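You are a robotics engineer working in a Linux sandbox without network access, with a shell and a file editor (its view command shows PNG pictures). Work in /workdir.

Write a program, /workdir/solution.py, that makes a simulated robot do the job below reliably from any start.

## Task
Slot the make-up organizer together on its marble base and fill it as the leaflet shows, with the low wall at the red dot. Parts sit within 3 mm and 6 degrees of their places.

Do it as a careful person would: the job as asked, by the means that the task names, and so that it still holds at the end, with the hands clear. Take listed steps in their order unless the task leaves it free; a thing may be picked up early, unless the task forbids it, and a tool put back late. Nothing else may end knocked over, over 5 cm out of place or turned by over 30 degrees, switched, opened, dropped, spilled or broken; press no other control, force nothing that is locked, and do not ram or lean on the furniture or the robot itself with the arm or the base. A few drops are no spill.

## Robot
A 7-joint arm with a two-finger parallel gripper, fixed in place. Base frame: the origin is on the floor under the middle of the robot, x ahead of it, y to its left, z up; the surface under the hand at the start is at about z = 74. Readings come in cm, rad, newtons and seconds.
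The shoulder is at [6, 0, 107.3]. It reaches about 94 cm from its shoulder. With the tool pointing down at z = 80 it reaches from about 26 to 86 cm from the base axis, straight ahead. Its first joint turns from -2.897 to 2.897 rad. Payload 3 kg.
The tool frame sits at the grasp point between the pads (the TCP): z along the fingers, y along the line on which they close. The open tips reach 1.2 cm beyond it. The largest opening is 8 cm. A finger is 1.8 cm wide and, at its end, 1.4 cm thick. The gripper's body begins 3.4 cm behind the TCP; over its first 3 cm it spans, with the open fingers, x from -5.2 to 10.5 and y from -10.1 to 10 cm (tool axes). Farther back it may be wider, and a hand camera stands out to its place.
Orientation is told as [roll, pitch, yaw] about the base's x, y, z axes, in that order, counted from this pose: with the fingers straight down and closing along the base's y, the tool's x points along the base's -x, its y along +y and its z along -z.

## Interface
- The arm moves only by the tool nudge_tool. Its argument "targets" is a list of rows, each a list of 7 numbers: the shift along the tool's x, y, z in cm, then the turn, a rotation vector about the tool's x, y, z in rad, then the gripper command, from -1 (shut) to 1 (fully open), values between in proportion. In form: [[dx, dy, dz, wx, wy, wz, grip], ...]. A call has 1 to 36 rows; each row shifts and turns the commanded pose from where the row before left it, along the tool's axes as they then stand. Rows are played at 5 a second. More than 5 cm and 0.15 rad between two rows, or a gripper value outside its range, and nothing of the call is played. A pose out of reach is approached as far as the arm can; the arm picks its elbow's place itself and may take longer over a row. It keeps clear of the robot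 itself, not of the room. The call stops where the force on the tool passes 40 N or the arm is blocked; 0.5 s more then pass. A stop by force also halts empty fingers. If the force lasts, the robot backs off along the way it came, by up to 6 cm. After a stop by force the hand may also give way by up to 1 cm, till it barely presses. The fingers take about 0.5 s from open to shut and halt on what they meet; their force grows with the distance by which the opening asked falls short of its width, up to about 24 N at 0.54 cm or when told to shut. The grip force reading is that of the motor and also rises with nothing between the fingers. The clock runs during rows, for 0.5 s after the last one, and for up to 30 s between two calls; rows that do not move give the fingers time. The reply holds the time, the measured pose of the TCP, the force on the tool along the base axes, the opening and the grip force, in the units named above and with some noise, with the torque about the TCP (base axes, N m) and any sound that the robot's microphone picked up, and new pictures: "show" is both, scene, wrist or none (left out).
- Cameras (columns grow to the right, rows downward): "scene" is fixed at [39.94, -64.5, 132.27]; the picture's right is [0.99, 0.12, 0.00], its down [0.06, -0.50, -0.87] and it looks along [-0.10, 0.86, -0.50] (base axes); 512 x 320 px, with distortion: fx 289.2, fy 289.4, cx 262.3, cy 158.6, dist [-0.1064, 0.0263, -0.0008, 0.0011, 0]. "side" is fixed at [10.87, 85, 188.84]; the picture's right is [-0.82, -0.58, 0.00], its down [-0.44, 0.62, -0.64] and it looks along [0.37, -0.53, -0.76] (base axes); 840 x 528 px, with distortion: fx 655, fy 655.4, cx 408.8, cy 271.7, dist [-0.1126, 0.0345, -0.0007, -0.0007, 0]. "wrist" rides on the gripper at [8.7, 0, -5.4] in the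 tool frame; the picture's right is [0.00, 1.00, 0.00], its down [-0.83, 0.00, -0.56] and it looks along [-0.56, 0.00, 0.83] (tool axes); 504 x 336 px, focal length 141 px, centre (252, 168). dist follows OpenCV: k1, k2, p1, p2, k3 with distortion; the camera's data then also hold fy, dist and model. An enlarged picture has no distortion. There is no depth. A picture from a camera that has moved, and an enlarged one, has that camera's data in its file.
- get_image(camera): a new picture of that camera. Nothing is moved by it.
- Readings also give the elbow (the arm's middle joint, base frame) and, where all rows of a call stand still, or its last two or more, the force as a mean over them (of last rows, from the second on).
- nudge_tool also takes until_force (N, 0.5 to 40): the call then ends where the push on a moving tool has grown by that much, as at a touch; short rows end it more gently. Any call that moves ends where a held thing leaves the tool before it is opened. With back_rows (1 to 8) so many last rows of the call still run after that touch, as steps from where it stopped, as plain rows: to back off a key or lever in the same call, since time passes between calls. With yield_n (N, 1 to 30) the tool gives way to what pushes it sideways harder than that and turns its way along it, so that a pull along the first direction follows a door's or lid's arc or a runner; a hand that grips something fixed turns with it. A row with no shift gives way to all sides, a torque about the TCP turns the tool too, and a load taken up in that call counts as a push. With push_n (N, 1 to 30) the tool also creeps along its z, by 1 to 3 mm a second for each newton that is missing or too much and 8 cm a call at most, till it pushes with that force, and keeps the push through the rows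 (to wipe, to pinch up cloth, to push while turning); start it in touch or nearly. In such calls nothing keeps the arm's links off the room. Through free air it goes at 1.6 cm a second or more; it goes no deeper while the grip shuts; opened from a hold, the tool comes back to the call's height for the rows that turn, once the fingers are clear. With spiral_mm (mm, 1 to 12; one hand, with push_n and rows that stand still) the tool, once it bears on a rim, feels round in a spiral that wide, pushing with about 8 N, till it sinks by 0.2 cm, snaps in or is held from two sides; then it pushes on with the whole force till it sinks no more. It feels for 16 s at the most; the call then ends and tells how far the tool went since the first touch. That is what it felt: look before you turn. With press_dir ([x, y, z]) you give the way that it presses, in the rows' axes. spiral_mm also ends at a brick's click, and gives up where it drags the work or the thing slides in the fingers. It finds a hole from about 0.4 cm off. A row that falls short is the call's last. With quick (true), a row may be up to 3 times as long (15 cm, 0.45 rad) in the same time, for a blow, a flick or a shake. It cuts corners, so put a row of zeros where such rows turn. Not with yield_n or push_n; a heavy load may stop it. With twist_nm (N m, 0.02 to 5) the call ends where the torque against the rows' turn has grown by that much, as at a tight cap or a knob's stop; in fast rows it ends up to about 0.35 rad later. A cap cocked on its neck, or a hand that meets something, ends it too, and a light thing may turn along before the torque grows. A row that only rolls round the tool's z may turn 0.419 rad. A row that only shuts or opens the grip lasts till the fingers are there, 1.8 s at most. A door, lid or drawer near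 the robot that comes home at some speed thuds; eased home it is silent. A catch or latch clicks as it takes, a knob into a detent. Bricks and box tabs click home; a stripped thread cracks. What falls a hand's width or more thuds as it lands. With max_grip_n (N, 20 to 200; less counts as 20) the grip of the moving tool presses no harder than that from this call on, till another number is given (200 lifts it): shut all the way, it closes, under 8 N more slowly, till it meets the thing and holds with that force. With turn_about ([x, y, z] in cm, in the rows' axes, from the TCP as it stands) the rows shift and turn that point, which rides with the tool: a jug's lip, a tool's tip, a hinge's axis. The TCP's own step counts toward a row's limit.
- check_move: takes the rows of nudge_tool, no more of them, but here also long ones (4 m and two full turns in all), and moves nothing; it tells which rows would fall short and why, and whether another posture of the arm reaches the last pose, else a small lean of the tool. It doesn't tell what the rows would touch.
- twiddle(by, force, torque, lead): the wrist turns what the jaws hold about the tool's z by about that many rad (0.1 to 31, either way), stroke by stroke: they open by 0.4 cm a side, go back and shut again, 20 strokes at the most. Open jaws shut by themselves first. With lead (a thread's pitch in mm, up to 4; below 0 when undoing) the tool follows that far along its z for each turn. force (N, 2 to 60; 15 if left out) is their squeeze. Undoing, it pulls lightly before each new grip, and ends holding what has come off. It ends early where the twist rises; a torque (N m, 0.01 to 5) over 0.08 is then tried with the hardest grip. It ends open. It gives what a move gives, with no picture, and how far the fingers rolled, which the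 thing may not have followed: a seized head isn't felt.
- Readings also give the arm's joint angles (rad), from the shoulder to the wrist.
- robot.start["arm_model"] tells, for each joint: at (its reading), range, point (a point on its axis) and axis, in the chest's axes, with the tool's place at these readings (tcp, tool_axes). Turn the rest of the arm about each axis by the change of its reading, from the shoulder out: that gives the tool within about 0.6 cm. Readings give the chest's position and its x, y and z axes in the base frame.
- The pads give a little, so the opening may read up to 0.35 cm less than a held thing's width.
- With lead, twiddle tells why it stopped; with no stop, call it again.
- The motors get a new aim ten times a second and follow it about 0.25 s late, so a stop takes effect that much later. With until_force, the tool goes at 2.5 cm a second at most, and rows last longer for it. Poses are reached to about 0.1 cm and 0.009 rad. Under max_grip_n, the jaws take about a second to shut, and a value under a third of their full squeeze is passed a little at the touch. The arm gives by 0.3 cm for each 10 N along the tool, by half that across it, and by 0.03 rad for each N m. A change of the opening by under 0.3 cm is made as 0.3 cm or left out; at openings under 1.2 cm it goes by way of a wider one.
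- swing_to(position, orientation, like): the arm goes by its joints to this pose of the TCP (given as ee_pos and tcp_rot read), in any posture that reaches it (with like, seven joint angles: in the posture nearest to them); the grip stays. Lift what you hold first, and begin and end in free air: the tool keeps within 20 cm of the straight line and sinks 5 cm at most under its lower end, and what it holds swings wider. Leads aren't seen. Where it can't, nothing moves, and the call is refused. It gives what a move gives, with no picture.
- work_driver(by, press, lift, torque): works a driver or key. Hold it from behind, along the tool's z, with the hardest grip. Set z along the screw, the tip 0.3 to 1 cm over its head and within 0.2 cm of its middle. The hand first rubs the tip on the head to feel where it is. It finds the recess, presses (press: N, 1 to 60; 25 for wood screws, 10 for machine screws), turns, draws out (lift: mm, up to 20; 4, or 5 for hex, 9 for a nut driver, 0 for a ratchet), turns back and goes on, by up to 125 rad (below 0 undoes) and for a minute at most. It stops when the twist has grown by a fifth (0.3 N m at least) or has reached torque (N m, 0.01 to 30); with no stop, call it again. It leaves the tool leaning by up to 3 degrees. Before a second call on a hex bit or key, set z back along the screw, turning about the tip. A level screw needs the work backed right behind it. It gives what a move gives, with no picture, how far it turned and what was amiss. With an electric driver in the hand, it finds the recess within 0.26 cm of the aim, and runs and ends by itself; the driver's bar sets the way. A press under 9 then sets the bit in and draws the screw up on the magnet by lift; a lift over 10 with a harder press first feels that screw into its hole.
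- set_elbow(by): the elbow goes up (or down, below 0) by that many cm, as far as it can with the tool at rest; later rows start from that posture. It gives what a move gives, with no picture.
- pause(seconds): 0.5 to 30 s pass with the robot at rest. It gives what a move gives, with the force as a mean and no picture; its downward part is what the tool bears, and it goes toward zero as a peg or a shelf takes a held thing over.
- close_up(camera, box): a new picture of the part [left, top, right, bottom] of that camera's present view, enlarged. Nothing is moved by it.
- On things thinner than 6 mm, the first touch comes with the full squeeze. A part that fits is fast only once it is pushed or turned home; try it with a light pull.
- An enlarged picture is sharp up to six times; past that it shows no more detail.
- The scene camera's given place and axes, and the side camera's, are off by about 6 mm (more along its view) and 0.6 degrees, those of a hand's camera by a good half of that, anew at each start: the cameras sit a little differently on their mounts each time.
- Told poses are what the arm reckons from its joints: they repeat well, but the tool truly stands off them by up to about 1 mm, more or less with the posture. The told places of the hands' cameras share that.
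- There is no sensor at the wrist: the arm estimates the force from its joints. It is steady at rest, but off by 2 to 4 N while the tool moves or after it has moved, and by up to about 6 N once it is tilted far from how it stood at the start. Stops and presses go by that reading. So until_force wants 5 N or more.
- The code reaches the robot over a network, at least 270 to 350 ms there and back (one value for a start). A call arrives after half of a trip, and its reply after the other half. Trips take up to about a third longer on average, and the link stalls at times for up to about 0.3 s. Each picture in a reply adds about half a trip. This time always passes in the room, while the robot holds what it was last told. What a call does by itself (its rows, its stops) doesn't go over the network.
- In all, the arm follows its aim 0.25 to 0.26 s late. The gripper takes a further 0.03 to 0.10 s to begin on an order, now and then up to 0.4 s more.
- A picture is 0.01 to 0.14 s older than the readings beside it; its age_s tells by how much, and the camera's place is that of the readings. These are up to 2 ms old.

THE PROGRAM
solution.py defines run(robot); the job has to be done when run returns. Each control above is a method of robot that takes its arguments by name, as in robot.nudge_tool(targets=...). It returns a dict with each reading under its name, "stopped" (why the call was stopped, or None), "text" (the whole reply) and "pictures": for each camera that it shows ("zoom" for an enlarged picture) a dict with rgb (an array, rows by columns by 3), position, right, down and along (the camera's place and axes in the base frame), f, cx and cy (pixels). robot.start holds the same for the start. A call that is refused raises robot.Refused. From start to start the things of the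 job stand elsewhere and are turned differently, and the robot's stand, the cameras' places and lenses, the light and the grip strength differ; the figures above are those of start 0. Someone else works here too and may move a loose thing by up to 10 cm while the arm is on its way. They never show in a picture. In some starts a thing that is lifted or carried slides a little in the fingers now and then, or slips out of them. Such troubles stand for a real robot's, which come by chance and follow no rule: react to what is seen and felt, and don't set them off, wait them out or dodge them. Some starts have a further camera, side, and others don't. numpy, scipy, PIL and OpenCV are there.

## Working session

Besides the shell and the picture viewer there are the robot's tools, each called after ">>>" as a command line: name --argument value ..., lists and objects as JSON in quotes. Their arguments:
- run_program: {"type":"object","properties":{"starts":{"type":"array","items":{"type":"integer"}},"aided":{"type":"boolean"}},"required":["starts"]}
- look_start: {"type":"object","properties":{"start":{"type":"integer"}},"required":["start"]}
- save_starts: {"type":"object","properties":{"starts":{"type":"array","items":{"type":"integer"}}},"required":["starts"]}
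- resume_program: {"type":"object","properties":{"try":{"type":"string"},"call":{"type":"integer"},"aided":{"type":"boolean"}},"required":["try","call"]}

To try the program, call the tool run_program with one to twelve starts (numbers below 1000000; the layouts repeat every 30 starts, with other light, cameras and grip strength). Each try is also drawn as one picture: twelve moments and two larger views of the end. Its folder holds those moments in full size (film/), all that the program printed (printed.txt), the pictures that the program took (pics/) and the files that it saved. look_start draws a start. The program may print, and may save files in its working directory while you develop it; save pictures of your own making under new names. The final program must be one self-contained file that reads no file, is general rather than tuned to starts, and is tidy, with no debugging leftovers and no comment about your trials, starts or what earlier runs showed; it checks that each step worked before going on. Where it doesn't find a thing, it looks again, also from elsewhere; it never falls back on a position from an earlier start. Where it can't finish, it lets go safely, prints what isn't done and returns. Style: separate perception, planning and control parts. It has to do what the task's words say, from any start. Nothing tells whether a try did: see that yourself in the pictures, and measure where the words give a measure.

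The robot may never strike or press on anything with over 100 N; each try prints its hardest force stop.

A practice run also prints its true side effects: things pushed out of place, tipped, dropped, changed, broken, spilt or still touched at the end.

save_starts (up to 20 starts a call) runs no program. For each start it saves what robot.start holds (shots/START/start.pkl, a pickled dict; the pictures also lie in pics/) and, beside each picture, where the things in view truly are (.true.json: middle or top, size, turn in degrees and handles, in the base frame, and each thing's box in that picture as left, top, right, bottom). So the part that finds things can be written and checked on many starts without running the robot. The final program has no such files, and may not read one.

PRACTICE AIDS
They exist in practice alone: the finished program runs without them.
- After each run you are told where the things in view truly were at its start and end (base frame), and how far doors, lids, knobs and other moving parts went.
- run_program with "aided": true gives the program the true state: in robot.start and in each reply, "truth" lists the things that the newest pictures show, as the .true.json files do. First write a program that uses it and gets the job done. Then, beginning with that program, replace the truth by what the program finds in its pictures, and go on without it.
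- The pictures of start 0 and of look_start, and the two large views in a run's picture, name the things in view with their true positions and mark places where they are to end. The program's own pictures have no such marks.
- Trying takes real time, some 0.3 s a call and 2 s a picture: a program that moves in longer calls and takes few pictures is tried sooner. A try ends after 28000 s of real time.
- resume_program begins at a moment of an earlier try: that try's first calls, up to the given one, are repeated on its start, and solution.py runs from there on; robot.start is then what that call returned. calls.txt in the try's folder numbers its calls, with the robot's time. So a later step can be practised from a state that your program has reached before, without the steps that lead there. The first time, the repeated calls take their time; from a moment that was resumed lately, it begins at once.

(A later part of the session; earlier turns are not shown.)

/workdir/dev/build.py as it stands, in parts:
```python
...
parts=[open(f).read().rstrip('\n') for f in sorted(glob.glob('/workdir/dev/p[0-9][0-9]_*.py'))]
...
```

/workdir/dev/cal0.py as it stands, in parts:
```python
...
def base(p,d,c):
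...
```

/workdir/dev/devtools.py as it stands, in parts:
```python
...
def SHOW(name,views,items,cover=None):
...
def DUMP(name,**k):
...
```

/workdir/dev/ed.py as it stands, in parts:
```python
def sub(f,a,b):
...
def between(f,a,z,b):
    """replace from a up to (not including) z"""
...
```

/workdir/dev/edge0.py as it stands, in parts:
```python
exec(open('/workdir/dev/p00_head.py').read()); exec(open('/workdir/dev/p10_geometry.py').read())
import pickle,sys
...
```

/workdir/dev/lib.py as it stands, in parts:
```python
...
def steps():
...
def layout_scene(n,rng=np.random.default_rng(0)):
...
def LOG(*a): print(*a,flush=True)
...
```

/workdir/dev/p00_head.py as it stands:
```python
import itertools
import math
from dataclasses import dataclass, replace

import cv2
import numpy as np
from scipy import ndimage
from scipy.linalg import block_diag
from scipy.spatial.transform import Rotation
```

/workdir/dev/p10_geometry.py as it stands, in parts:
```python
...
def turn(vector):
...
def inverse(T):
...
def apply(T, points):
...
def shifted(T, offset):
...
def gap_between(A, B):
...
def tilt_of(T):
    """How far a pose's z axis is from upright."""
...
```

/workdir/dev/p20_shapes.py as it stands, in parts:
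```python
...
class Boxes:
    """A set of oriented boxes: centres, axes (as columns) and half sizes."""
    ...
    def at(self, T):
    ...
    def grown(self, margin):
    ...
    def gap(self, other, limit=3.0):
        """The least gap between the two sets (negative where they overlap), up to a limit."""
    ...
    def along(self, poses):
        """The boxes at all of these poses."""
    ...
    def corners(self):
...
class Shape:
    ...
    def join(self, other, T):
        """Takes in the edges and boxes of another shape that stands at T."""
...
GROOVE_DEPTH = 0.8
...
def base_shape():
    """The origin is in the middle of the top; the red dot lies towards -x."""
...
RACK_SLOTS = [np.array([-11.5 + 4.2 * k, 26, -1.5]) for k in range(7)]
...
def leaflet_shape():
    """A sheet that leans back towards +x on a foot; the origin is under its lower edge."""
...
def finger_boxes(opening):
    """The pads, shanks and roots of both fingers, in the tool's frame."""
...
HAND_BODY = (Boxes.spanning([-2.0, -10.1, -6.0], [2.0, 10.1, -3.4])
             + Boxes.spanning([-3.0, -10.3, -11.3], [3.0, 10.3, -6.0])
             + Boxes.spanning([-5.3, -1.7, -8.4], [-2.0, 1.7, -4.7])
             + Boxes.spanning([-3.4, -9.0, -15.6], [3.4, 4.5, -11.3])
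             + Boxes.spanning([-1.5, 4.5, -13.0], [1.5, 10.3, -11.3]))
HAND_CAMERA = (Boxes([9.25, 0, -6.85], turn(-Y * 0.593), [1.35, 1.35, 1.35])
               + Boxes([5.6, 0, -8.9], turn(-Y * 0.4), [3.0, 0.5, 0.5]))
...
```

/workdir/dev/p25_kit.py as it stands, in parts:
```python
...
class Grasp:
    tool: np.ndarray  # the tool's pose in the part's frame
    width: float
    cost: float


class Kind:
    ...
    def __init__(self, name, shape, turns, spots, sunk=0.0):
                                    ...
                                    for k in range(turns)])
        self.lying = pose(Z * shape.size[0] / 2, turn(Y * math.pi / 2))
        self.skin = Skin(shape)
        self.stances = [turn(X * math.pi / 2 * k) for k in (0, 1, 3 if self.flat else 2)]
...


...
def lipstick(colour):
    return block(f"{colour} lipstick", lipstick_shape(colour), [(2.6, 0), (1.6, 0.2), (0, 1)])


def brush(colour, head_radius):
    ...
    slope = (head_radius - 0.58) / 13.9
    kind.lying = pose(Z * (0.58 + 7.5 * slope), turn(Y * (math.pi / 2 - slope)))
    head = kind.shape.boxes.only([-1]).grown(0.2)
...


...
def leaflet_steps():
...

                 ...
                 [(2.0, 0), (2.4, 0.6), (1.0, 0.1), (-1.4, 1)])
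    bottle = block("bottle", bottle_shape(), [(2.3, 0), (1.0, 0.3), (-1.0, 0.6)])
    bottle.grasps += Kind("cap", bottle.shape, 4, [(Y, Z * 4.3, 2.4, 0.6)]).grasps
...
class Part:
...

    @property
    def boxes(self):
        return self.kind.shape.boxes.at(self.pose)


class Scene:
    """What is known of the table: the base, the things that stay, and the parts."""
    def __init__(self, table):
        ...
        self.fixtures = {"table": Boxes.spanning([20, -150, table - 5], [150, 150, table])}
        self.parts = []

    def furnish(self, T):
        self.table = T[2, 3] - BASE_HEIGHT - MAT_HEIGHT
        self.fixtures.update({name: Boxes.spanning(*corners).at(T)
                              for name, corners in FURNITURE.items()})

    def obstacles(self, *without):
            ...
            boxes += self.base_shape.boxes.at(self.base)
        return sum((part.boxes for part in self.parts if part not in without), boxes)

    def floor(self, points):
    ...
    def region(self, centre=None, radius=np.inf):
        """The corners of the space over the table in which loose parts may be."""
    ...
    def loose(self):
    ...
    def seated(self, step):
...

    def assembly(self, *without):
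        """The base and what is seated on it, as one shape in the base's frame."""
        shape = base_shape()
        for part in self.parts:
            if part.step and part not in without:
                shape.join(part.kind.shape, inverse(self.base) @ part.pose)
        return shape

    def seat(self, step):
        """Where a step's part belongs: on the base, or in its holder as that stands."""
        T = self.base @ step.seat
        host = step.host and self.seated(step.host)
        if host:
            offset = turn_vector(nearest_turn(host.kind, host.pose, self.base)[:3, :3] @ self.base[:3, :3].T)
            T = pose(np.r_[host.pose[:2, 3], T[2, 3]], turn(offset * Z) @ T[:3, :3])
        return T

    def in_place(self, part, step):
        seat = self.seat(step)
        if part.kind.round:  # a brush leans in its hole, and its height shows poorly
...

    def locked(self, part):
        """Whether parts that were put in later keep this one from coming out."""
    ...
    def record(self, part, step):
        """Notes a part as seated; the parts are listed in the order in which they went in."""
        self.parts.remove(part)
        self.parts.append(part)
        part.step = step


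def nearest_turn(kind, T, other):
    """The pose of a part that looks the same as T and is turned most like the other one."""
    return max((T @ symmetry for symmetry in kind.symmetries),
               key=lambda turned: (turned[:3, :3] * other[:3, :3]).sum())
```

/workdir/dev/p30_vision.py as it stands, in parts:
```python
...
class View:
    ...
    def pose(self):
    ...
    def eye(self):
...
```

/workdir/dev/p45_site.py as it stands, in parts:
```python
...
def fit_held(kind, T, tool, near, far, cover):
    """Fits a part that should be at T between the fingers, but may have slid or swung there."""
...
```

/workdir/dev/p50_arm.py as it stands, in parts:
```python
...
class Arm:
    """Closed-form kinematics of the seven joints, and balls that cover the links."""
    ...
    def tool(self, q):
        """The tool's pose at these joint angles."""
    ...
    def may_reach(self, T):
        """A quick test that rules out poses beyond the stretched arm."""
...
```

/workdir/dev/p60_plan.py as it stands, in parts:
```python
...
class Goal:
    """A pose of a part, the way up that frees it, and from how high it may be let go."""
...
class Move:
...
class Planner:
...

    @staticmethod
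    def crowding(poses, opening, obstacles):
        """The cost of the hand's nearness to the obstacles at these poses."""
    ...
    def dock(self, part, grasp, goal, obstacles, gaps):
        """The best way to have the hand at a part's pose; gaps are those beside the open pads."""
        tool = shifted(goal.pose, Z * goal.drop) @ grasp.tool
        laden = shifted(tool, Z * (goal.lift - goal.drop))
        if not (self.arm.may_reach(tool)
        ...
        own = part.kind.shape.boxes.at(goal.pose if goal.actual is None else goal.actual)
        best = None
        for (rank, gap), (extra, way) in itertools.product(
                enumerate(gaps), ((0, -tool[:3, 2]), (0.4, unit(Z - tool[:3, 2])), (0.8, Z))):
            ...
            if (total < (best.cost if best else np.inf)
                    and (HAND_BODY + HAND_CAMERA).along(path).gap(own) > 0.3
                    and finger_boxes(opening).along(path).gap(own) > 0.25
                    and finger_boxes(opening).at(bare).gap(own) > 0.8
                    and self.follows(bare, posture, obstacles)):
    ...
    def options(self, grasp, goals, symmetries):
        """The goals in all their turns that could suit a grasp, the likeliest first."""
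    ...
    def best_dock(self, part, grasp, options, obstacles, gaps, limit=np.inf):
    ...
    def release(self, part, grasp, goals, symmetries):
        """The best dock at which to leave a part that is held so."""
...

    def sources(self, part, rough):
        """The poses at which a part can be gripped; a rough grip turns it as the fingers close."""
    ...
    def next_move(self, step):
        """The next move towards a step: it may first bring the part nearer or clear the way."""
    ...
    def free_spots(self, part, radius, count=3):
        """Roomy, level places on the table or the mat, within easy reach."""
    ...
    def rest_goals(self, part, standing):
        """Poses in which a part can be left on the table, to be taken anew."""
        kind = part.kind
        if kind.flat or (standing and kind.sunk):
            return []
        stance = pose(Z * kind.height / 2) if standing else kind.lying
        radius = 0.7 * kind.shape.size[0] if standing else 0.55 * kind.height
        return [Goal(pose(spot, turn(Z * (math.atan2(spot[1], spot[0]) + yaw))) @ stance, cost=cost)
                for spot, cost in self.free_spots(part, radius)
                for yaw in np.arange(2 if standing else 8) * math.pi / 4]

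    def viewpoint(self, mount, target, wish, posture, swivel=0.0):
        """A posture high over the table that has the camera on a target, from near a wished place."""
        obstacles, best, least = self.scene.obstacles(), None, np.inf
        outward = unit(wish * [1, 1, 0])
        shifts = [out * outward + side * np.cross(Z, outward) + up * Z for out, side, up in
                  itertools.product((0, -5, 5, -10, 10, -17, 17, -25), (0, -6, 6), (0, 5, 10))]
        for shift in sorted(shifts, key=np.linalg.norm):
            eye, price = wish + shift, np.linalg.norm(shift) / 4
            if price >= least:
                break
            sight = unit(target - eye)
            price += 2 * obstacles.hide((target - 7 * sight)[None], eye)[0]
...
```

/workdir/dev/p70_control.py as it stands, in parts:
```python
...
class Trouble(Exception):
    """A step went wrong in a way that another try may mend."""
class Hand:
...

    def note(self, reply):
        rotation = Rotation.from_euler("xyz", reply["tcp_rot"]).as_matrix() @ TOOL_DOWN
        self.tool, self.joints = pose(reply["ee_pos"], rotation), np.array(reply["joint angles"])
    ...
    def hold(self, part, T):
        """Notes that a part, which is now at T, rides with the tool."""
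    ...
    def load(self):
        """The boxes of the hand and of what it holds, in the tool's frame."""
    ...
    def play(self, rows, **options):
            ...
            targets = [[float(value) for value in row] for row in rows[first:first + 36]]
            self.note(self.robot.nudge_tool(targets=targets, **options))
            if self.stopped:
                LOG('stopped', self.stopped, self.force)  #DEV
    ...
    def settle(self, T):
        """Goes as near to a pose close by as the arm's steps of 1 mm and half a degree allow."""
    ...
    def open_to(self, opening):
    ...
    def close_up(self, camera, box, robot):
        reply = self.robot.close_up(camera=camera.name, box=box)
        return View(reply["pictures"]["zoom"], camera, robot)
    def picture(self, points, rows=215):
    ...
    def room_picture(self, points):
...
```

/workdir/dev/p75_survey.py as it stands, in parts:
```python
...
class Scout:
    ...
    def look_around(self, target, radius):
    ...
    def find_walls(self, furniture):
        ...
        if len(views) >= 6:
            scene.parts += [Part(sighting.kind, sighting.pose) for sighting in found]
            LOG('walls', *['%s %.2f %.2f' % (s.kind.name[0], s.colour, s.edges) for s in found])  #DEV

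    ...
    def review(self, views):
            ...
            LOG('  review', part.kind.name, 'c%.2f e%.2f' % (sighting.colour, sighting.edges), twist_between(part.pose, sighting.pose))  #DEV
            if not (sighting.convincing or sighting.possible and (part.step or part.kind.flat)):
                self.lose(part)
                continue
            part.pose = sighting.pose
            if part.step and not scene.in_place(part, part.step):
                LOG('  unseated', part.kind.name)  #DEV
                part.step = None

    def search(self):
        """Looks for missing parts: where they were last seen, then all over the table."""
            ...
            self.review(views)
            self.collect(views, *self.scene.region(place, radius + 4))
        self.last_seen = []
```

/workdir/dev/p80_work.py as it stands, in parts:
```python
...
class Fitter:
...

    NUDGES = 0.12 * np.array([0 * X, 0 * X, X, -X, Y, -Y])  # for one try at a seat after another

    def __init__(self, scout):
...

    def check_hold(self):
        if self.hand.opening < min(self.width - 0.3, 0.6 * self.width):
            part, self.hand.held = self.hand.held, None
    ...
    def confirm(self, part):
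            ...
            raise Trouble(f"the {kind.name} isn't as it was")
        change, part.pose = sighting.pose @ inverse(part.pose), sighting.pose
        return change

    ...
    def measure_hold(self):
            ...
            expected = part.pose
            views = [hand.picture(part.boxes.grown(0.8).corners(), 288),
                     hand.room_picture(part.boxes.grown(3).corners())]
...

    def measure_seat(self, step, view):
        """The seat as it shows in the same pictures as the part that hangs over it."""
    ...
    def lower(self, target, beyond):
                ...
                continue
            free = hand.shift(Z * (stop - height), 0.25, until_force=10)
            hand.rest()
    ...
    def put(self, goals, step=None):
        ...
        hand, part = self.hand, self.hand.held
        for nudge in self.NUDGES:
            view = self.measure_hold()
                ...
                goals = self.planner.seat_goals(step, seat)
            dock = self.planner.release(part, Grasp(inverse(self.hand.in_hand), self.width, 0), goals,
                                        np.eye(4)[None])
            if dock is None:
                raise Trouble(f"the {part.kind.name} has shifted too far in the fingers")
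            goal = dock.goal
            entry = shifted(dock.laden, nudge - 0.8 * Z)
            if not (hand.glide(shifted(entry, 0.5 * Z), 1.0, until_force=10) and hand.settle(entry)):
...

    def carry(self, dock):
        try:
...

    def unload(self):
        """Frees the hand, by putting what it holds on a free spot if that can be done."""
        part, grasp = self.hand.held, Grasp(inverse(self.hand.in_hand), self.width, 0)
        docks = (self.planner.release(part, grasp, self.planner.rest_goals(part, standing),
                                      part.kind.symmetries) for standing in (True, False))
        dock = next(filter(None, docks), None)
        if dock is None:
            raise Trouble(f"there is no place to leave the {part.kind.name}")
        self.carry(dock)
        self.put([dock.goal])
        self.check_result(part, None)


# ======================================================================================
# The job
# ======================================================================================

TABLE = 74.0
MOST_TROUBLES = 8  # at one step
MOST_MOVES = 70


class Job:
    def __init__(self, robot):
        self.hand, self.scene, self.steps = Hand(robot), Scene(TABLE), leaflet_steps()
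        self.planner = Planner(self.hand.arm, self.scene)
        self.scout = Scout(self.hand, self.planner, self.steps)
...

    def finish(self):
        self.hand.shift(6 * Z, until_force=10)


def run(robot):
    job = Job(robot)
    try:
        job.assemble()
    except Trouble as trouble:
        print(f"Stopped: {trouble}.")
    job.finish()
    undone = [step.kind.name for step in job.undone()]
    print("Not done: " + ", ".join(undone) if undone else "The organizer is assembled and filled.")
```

View /workdir/pics/a.png

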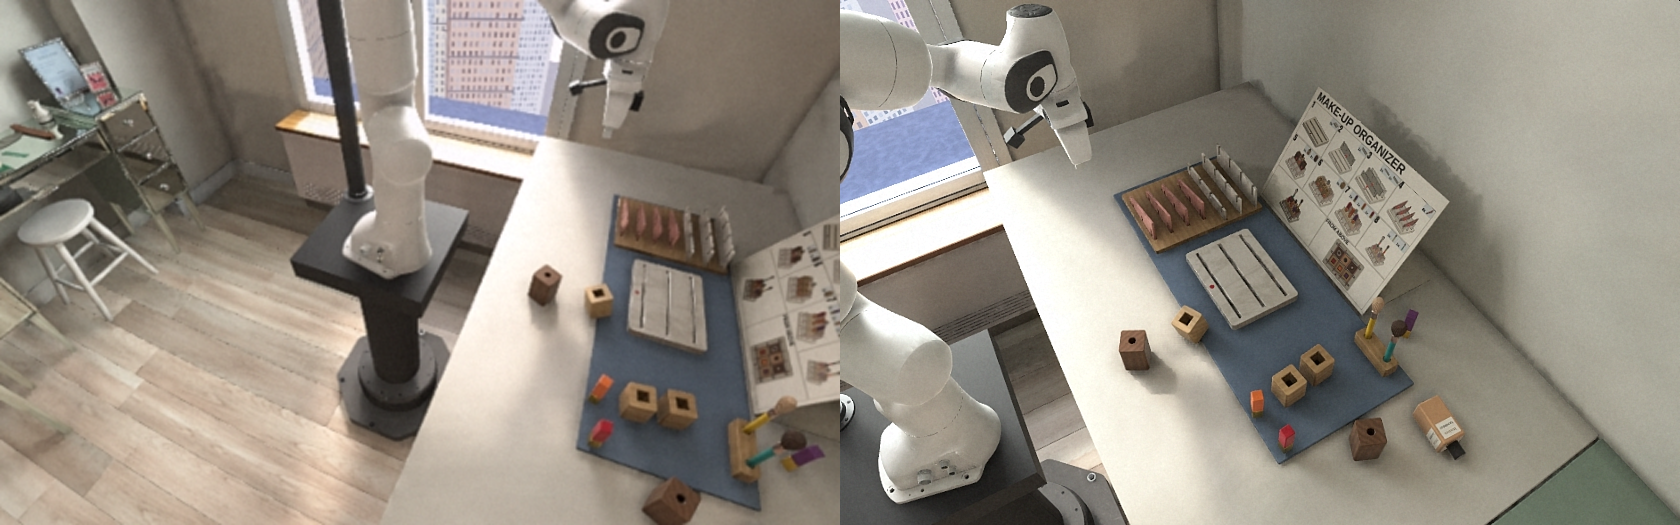

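```bash
cd /workdir/runs; grep -n -B8 -A14 "slipped" 015_start40/log.txt | cut -c1-200; grep -l "slipped\|left the tool" */log.txt */printed.txt 2>/dev/null; grep -h "left the tool" 01[2-5]*/log.txt | cut -c1-160; head -3 015_start40/calls.txt | cut -c1-200; grep -n "left the tool" 015_start40/calls.txt | cut -c1-200
```

```text
49- 452     down [ 0.044  0.005 -0.071] [-1.7 -0.2  7.1]
50- 454   short -0.07 drop 0.0
51- 457   done c0.96 e0.82 [ 0.023 -0.048 -0.031  0.004 -0.005 -0.   ]
52- 457 == pink wall to seat  from [57.071 31.937 78.161] to [68.633 -2.252 79.605] pad [2.2  0.   1.06] tilts 0 0 cost 0.5 0.0
53- 462   pre c1.00 e0.88 [ 0.019  0.031  0.001  0.    -0.002  0.   ]
54- 465   grip 0.45 32.9 [-0.6  2.1 -0.2]
55- 468   swing the held thing left the tool; the commanded pose is now the measured one [-0.033 -0.015  0.037  0.006 -0.019 -0.019  0.013]
56- 468   lost pink wall [57.03  32.005 89.411]
57: 468 TROUBLE the pink wall slipped out of the fingers
58- 472   swing None [-0.282  0.003  0.281 -0.001  0.008  0.001 -0.003]
59- 476   review pink wall c1.00 e0.68 [ 0.035  0.058 -0.003  0.005 -0.001  0.001]
60- 476   review pink wall c1.00 e0.68 [ 0.037  0.054  0.011 -0.006 -0.012  0.   ]
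61- 476   review pink wall c1.00 e0.66 [ 0.012  0.055  0.042  0.007 -0.01   0.005]
62- 476   review medium wall c1.00 e0.58 [ 0.112  0.036  0.028 -0.015 -0.009 -0.003]
63- 476   review low wall c0.99 e0.52 [ 0.028  0.072 -0.031 -0.003  0.001 -0.   ]
64- 481   rejected pink wall [61.312 32.024 78.146] 1.00 0.69 gap -0.81
65- 481   rejected pink wall [61.302 32.015 78.132] 0.99 0.80 gap -0.81
66- 481   rejected pink wall [65.498 32.003 78.163] 1.00 0.72 gap -0.81
67- 481   rejected pink wall [69.706 32.012 78.171] 0.98 0.75 gap -0.76
68- 481   found pink wall [57.004 27.354 78.617] tilt 5 c0.78 e0.64
69- 481 == pink wall to seat  from [57.004 27.354 78.617] to [68.633 -2.252 79.605] pad [2.2  0.   1.06] tilts 5 0 cost 0.4 0.0
70- 486   pre c1.00 e0.80 [-0.006  0.01   0.002 -0.    -0.013  0.003]
71- 490   grip 0.45 33.0 [ 3.6  0.2 -1.1]
012_start8/log.txt
013_start38/log.txt
015_start30/log.txt
015_start34/log.txt
015_start40/log.txt
013_start38/printed.txt
015_start30/printed.txt
015_start34/printed.txt
015_start40/printed.txt
 499 stopped stopped in row 8: the held thing left the tool; the commanded pose is now the measured one [-0.6  0.3  0.6]
 595 stopped stopped in row 3: the held thing left the tool; the commanded pose is now the measured one [-1.7  0.7  2.8]
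 614   swing the held thing left the tool; the commanded pose is now the measured one [-0.436  0.098 -0.01  -0.236 -0.001  0.397  3.058]
1050   swing the held thing left the tool; the commanded pose is now the measured one [-0.31  -0.034 -0.066  0.054  0.035 -0.031  1.754]
 865   swing the held thing left the tool; the commanded pose is now the measured one [ 0.011 -0.005 -0.015  0.001  0.023  0.001 -0.016]
 468   swing the held thing left the tool; the commanded pose is now the measured one [-0.033 -0.015  0.037  0.006 -0.019 -0.019  0.013]
1 7.0 s swing_to
2 8.4 s pause
3 8.8 s close_up
```

```bash
cd /workdir/dev; export OMP_NUM_THREADS=1 OPENBLAS_NUM_THREADS=1
python3 - <<'E'
from ed import *
# --- kit
f='p25_kit.py'
sub(f,"[(2.6, 0), (1.6, 0.2), (0, 1)])","[(2.6, 0), (1.6, 0.2), (0, 1), (-2.6, 2)])")
sub(f,"[(2.3, 0), (1.0, 0.3), (-1.0, 0.6)])","[(2.3, 0), (1.0, 0.3), (-1.0, 0.6), (-2.8, 1.5), (-4.3, 3)])")
sub(f,'''    def assembly(self, *without):
        """The base and what is seated on it, as one shape in the base's frame."""
        shape = base_shape()
        for part in self.parts:
            if part.step and part not in without:
                shape.join(part.kind.shape, inverse(self.base) @ part.pose)
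        return shape
''','''    def assembly(self):
        """The base and what is seated on it, as one shape in the base's frame."""
        shape = base_shape()
        for part in self.parts:
            if part.step:
                shape.join(part.kind.shape, part.step.seat)
        return shape
''')
between(f,"    def seat(self, step):","    def locked",'''    def seat(self, step):
        return self.base @ step.seat

    def in_place(self, part, step):
        seat = self.seat(step)
        if part.kind.round:  # a brush leans in its hole, and its height shows poorly
            return np.abs(part.pose - seat)[:3, 3].max() < 0.9 and tilt_of(part.pose) < 0.11
        shift, angle = gap_between(seat, nearest_turn(part.kind, part.pose, seat))
        return shift < 0.35 and angle < 0.04 if part.kind.flat else shift < 0.5 and angle < 0.12

''')
sub(f,'''        self.parts.append(part)
        part.step = step
''','''        self.parts.append(part)
        part.step = step

    def take_stock(self, steps):
        """Counts loose parts as seated that turn out to be in a place of their kind."""
        for step, part in itertools.product(steps, self.loose()):
            if part.kind is step.kind and not self.seated(step) and self.in_place(part, step):
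                self.record(part, step)
''')
sub(f,'''        self.parts = []

    def furnish(self, T):
''','''        self.parts = []
        self.slots = []  # the poses of the floors of the rack's slots

    def furnish(self, T):
        self.slots = [T @ pose(slot, turn(Z * math.pi / 2)) for slot in RACK_SLOTS]
''')
# --- plan
f='p60_plan.py'
sub(f,'''        best = None
        for (rank, gap), (extra, way) in''','''        body, best = HAND_BODY + HAND_CAMERA, None
        body_room = min(0.3, body.at(tool).gap(own) - 0.05) if held else 0.3
        for (rank, gap), (extra, way) in''')
sub(f,'''                    and (HAND_BODY + HAND_CAMERA).along(path).gap(own) > 0.3
                    and finger_boxes(opening).along(path).gap(own) > 0.25
''','''                    and body.along(path).gap(own) > body_room
                    and finger_boxes(opening).along(path).gap(own) > (0.1 if held else 0.25)
''')
sub(f,'''        tool = shifted(goal.pose, Z * goal.drop) @ grasp.tool
''','''        tool, held = shifted(goal.pose, Z * goal.drop) @ grasp.tool, grasp.held
''')
sub('p25_kit.py','''    width: float
    cost: float
''','''    width: float
    cost: float = 0.0
    held: bool = False  # whether it is the grasp that the hand has now
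''')
between(f,"    def sources(self, part, rough):","    @staticmethod\n    def seat_goals",'''    def freeing_lift(self, part):
        """How far a part has to go up to be clear of what is around it."""
        around, lift = self.scene.obstacles(part), 1.3
        while lift < 7 and part.boxes.at(pose(Z * lift)).gap(around) < 0.2:
            lift += 0.4
        return lift + 1.2

    @staticmethod
    def rough_sources(part, grasp, lift):
        """The poses to which the closing fingers could turn a part, about the level of the pads."""
        T, pivot = part.pose, apply(part.pose, Z * grasp.tool[2, 3])
        if part.kind.flat:
            axis, angles, weight = T[:3, 0], (0.07, 0.14, 0.21), 12
        else:
            axis, angles, weight = Z, (0.17, 0.35, 0.52, 0.68), 3
        return [Goal(pose(pivot, turn(axis * sign * angle)) @ shifted(T, -pivot), lift,
                     cost=weight * angle, actual=T) for angle in angles for sign in (1, -1)]

    def transfer(self, part, goals, ignoring=(), rough=False):
        """The grasp and the two docks that best bring a part to one of the goals."""
        kind, obstacles = part.kind, self.scene.obstacles(part, *ignoring)
        gaps = (0.6, 0.4) if kind.flat else (1.6, 1.1) if rough else (1.1, 0.6, 0.35)
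        lift, candidates = self.freeing_lift(part), []
        for grasp in kind.grasps:
            sources = self.rough_sources(part, grasp, lift) if rough else [Goal(part.pose, lift)]
            here = [goal for goal in self.options(grasp, sources, kind.symmetries)
                    if self.arm.may_reach(goal.pose @ grasp.tool)]
            there = here and self.options(grasp, goals, kind.symmetries)
            if there:
                candidates.append((grasp.cost + here[0].cost + there[0].cost, grasp, here, there))
        best, limit = None, np.inf
        for bound, grasp, here, there in sorted(candidates, key=lambda item: item[0]):
            if bound + 0.5 >= limit:
                break
            take = self.best_dock(part, grasp, here, obstacles, gaps,
                                  limit - grasp.cost - there[0].cost)
            leave = take and self.best_dock(part, grasp, there, obstacles, self.LEAVING_GAPS,
                                            limit - grasp.cost - take.cost)
            if leave:
                best, limit = Move(part, grasp, take, leave), grasp.cost + take.cost + leave.cost
        return best

''')
E
cat > t31.py <<'E'
from lib import *
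import lib
n=6; st=pickle.load(open(f'../shots/{n}/start.pkl','rb')); sc=layout_scene(n); sc.furnish(sc.base); sc.fixtures.pop('wall'); sc.fixtures['leaflet']=leaflet_shape().boxes.at(sc.base@pose([17.4,0,-2.6]))
b=[p for p in sc.parts if p.kind.name=='bottle'][0]; b.pose=pose([82.5,-43.2,76.35],turn(Z*math.radians(-95))@turn(Y*math.pi/2))
sc.parts=[p for p in sc.parts if 'dark' not in p.kind.name]
pl=Planner(Arm(st),sc); s=[s for s in steps() if s.kind.name=='bottle'][0]
for k in range(3):
    t=time.time(); m=pl.next_move(s)
    if not m: print('none'); break
    print(m.part.kind.name,m.step is not None,m.grasp.tool[:3,3],m.take.cost,m.take.goal.cost,m.take.opening,m.take.posture,180-math.degrees(tilt_of(m.take.tool)),m.leave.goal.pose[:3,3],time.time()-t)
    m.part.pose=m.leave.goal.pose
    if m.step: break
E
python3 t31.py
```

```text
  blockers ['pale holder', 'pale holder', 'teal brush', 'yellow brush']
pale holder False [0.  0.  2.3] 0.0002417844147556305 0.0 7.0 [-0.35  0.61 -0.02  1.97  0.02  0.56 -0.49] 0.0 [ 41.36 -35.64  76.7 ] 1.7750670909881592
  blockers ['pale holder', 'teal brush', 'yellow brush']
pale holder False [0.  0.  2.3] 7.720283249133846e-05 0.0 7.0 [-0.31  0.75 -0.01  1.7   0.01  0.69 -0.45] 0.0 [41.36 34.36 76.7 ] 1.7711975574493408
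  blockers ['orange lipstick', 'teal brush', 'yellow brush']
orange lipstick False [0.  0.  2.9] 2.703021460266795e-06 0.0 4.2 [-0.43  0.44  0.    2.22 -0.    0.48 -1.65] 0.0 [ 49.4 -17.6  77.7] 1.8735086917877197
```

```bash
cd /workdir/dev; export OMP_NUM_THREADS=1 OPENBLAS_NUM_THREADS=1; sed -i 's/for k in range(3):/for k in range(9):/' t31.py; python3 t31.py | tail -8
```

```text
  blockers ['orange lipstick', 'teal brush', 'yellow brush']
orange lipstick False [0.  0.  2.9] 2.703021460266795e-06 0.0 4.2 [-0.43  0.44  0.    2.22 -0.    0.48 -1.65] 0.0 [ 49.4 -17.6  77.7] 1.8899083137512207
  blockers ['teal brush', 'yellow brush']
yellow brush False [-0.84  0.    3.18] 2.0354947859163053 1.6792035265742344 3.4000000000000004 [ 0.46  1.13 -0.84  1.68  0.12 -0.08  0.91] 52.50000000000004 [40.25 15.25 74.86] 5.74683952331543
  blockers ['teal brush']
teal brush False [-0.81  0.    3.21] 1.2518576938132295 1.2337005501361704 3.4000000000000004 [-0.46  0.91  0.13  1.61 -0.07 -0.15 -0.09] 45.0 [ 64.25 -18.75  75.82] 4.091562032699585
bottle False [ 1.74  0.   -2.98] 4.906280973890319 2.4167364931501183 8.0 [-0.28  1.39 -0.37  0.78 -0.24  0.55 -2.09] 37.5 [ 38.16 -48.84  76.4 ] 0.9912936687469482
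bottle True [-1.74  0.    1.18] 1.3778377620551798 0.8567364931501157 7.0 [-0.05  0.88 -0.71  2.29  0.52 -0.17 -2.45] 37.49999999999994 [71.35  6.   82.2 ] 0.24579381942749023
```

```bash
cd /workdir/dev; export OMP_NUM_THREADS=1 OPENBLAS_NUM_THREADS=1; python3 - <<'E'
from ed import *
f='p25_kit.py'
sub(f,'''        self.slots = []  # the poses of the floors of the rack's slots

    def furnish(self, T):
        self.slots = [T @ pose(slot, turn(Z * math.pi / 2)) for slot in RACK_SLOTS]
''','''        self.slots = []  # for each slot of the rack, the pose of its floor and its length

    def furnish(self, T):
''')
sub(f,'''        self.parts.append(part)
        part.step = step
''','''        self.parts.append(part)
        part.step, part.pose = step, nearest_turn(part.kind, self.seat(step), part.pose)
''')
f='p60_plan.py'
between(f,'''        kind = part.kind
        if kind.flat or (standing''','''    def viewpoint''','''        kind = part.kind
        if standing and kind.flat:
            return self.slot_goals(part)
        if standing and kind.round:
            return []
        stance = pose(Z * kind.height / 2) if standing else kind.lying
        radius = 0.7 * kind.shape.size[0] if standing else 0.55 * kind.shape.size.max()
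        return [Goal(pose(spot, turn(Z * (math.atan2(spot[1], spot[0]) + yaw))) @ stance, cost=cost)
                for spot, cost in self.free_spots(part, radius)
                for yaw in np.arange(2 if standing else 8) * math.pi / 4]

    def slot_goals(self, part):
        """The ways in which a wall can stand in a free slot of the rack."""
        kind, others = part.kind, self.scene.others(part)
        poses = [floor @ pose(Z * kind.height / 2, turn(Z * yaw))
                 for floor, length in self.scene.slots if length >= kind.shape.size[0]
                 for yaw in (0, math.pi)]
        return [Goal(T, GROOVE_DEPTH + 1.2) for T in poses if kind.shape.boxes.at(T).gap(others) > 0.5]

''')
sub('p25_kit.py','''        return sum((part.boxes for part in self.parts if part not in without), boxes)
''','''        return boxes + self.others(*without)

    def others(self, *without):
        return sum((part.boxes for part in self.parts if part not in without), Boxes())
''')
sub('p25_kit.py','''        self.lying = pose(Z * shape.size[0] / 2, turn(Y * math.pi / 2))
''','''        self.lying = pose(Z * shape.size[1] / 2, turn(X * math.pi / 2))
''')
sub('p25_kit.py',"turn(Y * (math.pi / 2 - slope)))","turn(X * (math.pi / 2 - slope)))")
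f='p75_survey.py'
sub(f,'''            scene.parts += [Part(sighting.kind, sighting.pose) for sighting in found]
            LOG('walls\'''','''            for kind, T in ((sighting.kind, sighting.pose) for sighting in found):
                scene.parts.append(Part(kind, T))
                scene.slots.append((T @ pose(-Z * kind.height / 2), kind.shape.size[0]))
            LOG('walls\'''')
between(f,'''            if not (sighting.convincing or sighting.possible''','''    def search''','''            if not (sighting.convincing or sighting.possible and (part.step or part.kind.flat)):
                self.lose(part)
            elif not (part.step and scene.in_place(part.kind, sighting.pose, part.step)):
                if part.step: LOG('  unseated', part.kind.name)  #DEV
                part.pose, part.step = sighting.pose, None
        scene.take_stock(self.steps)

''')
sub(f,'''            self.collect(views, *self.scene.region(place, radius + 4))
''','''            self.collect(views, *self.scene.region(place, radius + 4))
            self.scene.take_stock(self.steps)
''')
f='p25_kit.py'
between(f,"    def in_place(","    def locked",'''    def in_place(self, kind, T, step):
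        seat = self.seat(step)
        if kind.round:  # a brush leans in its hole, and its height shows poorly
            return np.abs(T - seat)[:3, 3].max() < 0.9 and tilt_of(T) < 0.11
        shift, angle = gap_between(seat, nearest_turn(kind, T, seat))
        return shift < 0.35 and angle < 0.04 if kind.flat else shift < 0.5 and angle < 0.12

''')
sub(f,'''            if part.kind is step.kind and not self.seated(step) and self.in_place(part, step):
''','''            if (part.kind is step.kind and not self.seated(step)
                    and self.in_place(part.kind, part.pose, step)):
''')
f='p80_work.py'
sub(f,'''    NUDGES = 0.12 * np.array([0 * X, 0 * X, X, -X, Y, -Y])  # for one try at a seat after another
''','''    # Where one try after another is made to get a part in, from the measured place.
    PROBES = 0.17 * np.array([0 * X, 0 * X, X, -X, Y, -Y, X + Y, -X - Y, X - Y, Y - X,
                              2 * X, -2 * X, 2 * Y, -2 * Y])
''')
between(f,'''            views = [hand.picture(part.boxes.grown(0.8)''','''    def measure_seat''','''            near = hand.picture(part.boxes.grown(0.8).corners(), 288)
            far = hand.room_picture(part.boxes.grown(3).corners())
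            hand.hold(part, fit_held(part.kind, expected, hand.tool, near, far,
                                     self.scene.obstacles(part)))
            DUMP('held', kind=part.kind.name, T=expected, tool=hand.tool, views=[near, far], cover=vars(self.scene.obstacles(part)), fit=part.pose, truth=hand.robot.get_image(camera='wrist').get('truth') if 'truth' in hand.reply else None); SHOW('held', [far], [(part.kind.shape, part.pose)])  #DEV
            shift, angle = gap_between(expected, part.pose)
            if shift < 0.3 and angle < 0.06:
                break
        return near

''')
sub(f,"free = hand.shift(Z * (stop - height), 0.25, until_force=10)","free = hand.shift(Z * (stop - height), 0.25, until_force=8)")
sub(f,"for nudge in self.NUDGES:","for probe in self.PROBES:")
sub(f,"shifted(dock.laden, nudge - 0.8 * Z)","shifted(dock.laden, probe - 0.8 * Z)")
sub(f,'''            dock = self.planner.release(part, Grasp(inverse(self.hand.in_hand), self.width, 0), goals,
                                        np.eye(4)[None])
''','''            dock = self.planner.release(part, self.grasp, goals, np.eye(4)[None])
''')
sub(f,'''    def check_hold(self):
''','''    @property
    def grasp(self):
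        return Grasp(inverse(self.hand.in_hand), self.width, held=True)

    def check_hold(self):
''')
between(f,'''        part.pose = sighting.pose
        self.scene.record(part, step)''','''    def carry''','''        part.pose, part.handy = sighting.pose, tilt_of(sighting.pose) < 0.1
        fine = not step or self.scene.in_place(part.kind, part.pose, step)
        if step:
            self.scene.record(part, step)
        if not (fine and sighting.convincing):
            views = self.scout.look_around(part.pose[:3, 3], 9)
            SHOW('doubt', views, [(part.kind.shape, part.pose)])  #DEV
            self.scout.review(views)

''')
between(f,'''    def unload(self):''','''# =====''','''    def unload(self):
        """Frees the hand, by putting what it holds on a free spot."""
        part = self.hand.held
        docks = (self.planner.release(part, self.grasp, self.planner.rest_goals(part, standing),
                                      part.kind.symmetries) for standing in (True, False))
        dock = next(filter(None, docks), None)
        if dock is None:
            self.abandon()
            return
        self.carry(dock)
        self.put([dock.goal])
        self.check_result(part, None)

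    def abandon(self):
        """Sets the held part down on a free spot just as it hangs, and lets it settle."""
        part = self.hand.held
        dock = self.planner.release(part, self.grasp, self.planner.hanging_goals(part), np.eye(4)[None])
        if dock is None:
            raise Trouble(f"there is no place to leave the {part.kind.name}")
        self.carry(dock)
        self.lower(dock.goal.pose, 0.9)
        self.let_go(dock)
        self.scout.lose(part)


''')
sub('p60_plan.py','''    def viewpoint''','''    def hanging_goals(self, part):
        """Poses in which a part just touches the table, tilted as it is now or a little less."""
        goals, R = [], part.pose[:3, :3]
        for (spot, cost), yaw, lean in itertools.product(
                self.free_spots(part, 0.55 * part.kind.shape.size.max()),
                np.arange(8) * math.pi / 4, (0 * X, X, -X, Y, -Y)):
            turned = pose(rotation=turn(0.4 * lean) @ turn(Z * yaw) @ R)
            lowest = part.kind.shape.boxes.at(turned).corners()[:, 2].min()
            goals.append(Goal(shifted(turned, spot - Z * lowest), cost=cost + 3 * lean @ lean))
        return goals

    def viewpoint''')
between(f,'''    def finish(self):''','''def run(''','''    def finish(self):
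        """Lets go of anything that is still held, and takes the hand clear of the work."""
        hand = self.hand
        for put_down in (self.fitter.unload, self.fitter.abandon):
            if hand.held:
                with contextlib.suppress(Trouble):
                    put_down()
        if hand.held:
            hand.shift(-30 * Z, 0.5, until_force=8)
            hand.open_to(min(hand.opening + 2, 8))
        hand.shift(6 * Z, until_force=10)


''')
sub('p00_head.py','import itertools\n','import contextlib\nimport itertools\n')
f='p70_control.py'
sub(f,'''            self.note(self.robot.nudge_tool(targets=targets, **options))
''','''            self.note(self.ask(self.robot.nudge_tool, targets=targets, **options))
''')
sub(f,'''    def note(self, reply):
''','''    def ask(self, control, **arguments):
        try:
            return control(**arguments)
        except self.robot.Refused as refusal:
            raise Trouble(f"the robot refused a call ({refusal})") from refusal

    def note(self, reply):
''')
sub(f,"reply = self.robot.close_up(camera=camera.name, box=box)","reply = self.ask(self.robot.close_up, camera=camera.name, box=box)")
E
grep -n "kind.sunk\|in_place\|\.lying" p*.py; python3 build.py dev; python3 lint.py | tail -5; cat build.py; python3 t21.py 0 5 10
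```

```text
p25_kit.py:23:        self.lying = pose(Z * shape.size[1] / 2, turn(X * math.pi / 2))
p25_kit.py:64:    kind.lying = pose(Z * (0.58 + 7.5 * slope), turn(X * (math.pi / 2 - slope)))
p25_kit.py:174:    def in_place(self, kind, T, step):
p25_kit.py:198:                    and self.in_place(part.kind, part.pose, step)):
p40_find.py:215:            if kind.shape.boxes.at(T).gap(cover) > -1.5 - kind.sunk:
p40_find.py:235:        slack = sighting.kind.sunk + 0.55
p60_plan.py:260:        stance = pose(Z * kind.height / 2) if standing else kind.lying
p75_survey.py:166:            elif not (part.step and scene.in_place(part.kind, sighting.pose, part.step)):
p80_work.py:178:        fine = not step or self.scene.in_place(part.kind, part.pose, step)
2359 lines
unused globals ['run']
unused members ['spread']
unknown members []
long lines 22
import sys,glob,re
# usage: build.py final | build.py dev [extra files]
parts=[open(f).read().rstrip('\n') for f in sorted(glob.glob('/workdir/dev/p[0-9][0-9]_*.py'))]
if sys.argv[1]=='final':
    src='\n\n\n'.join(parts)+'\n'
    src=''.join(l for l in src.splitlines(True) if not l.rstrip().endswith('#DEV'))
else:
    src='\n\n\n'.join(parts+[open('/workdir/dev/devtools.py').read()]+[open(f).read() for f in sys.argv[2:]])+'\n'
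compile(src,'solution.py','exec'); open('/workdir/solution.py','w').write(src); print(len(src.splitlines()),'lines')
0 40s >yell(5,10s) >teal(5,7s) >pale~(8,2s)
5 36s >yell(5,13s) >pale~(7,4s)
10 31s >yell(5,11s) >teal(5,7s)
```

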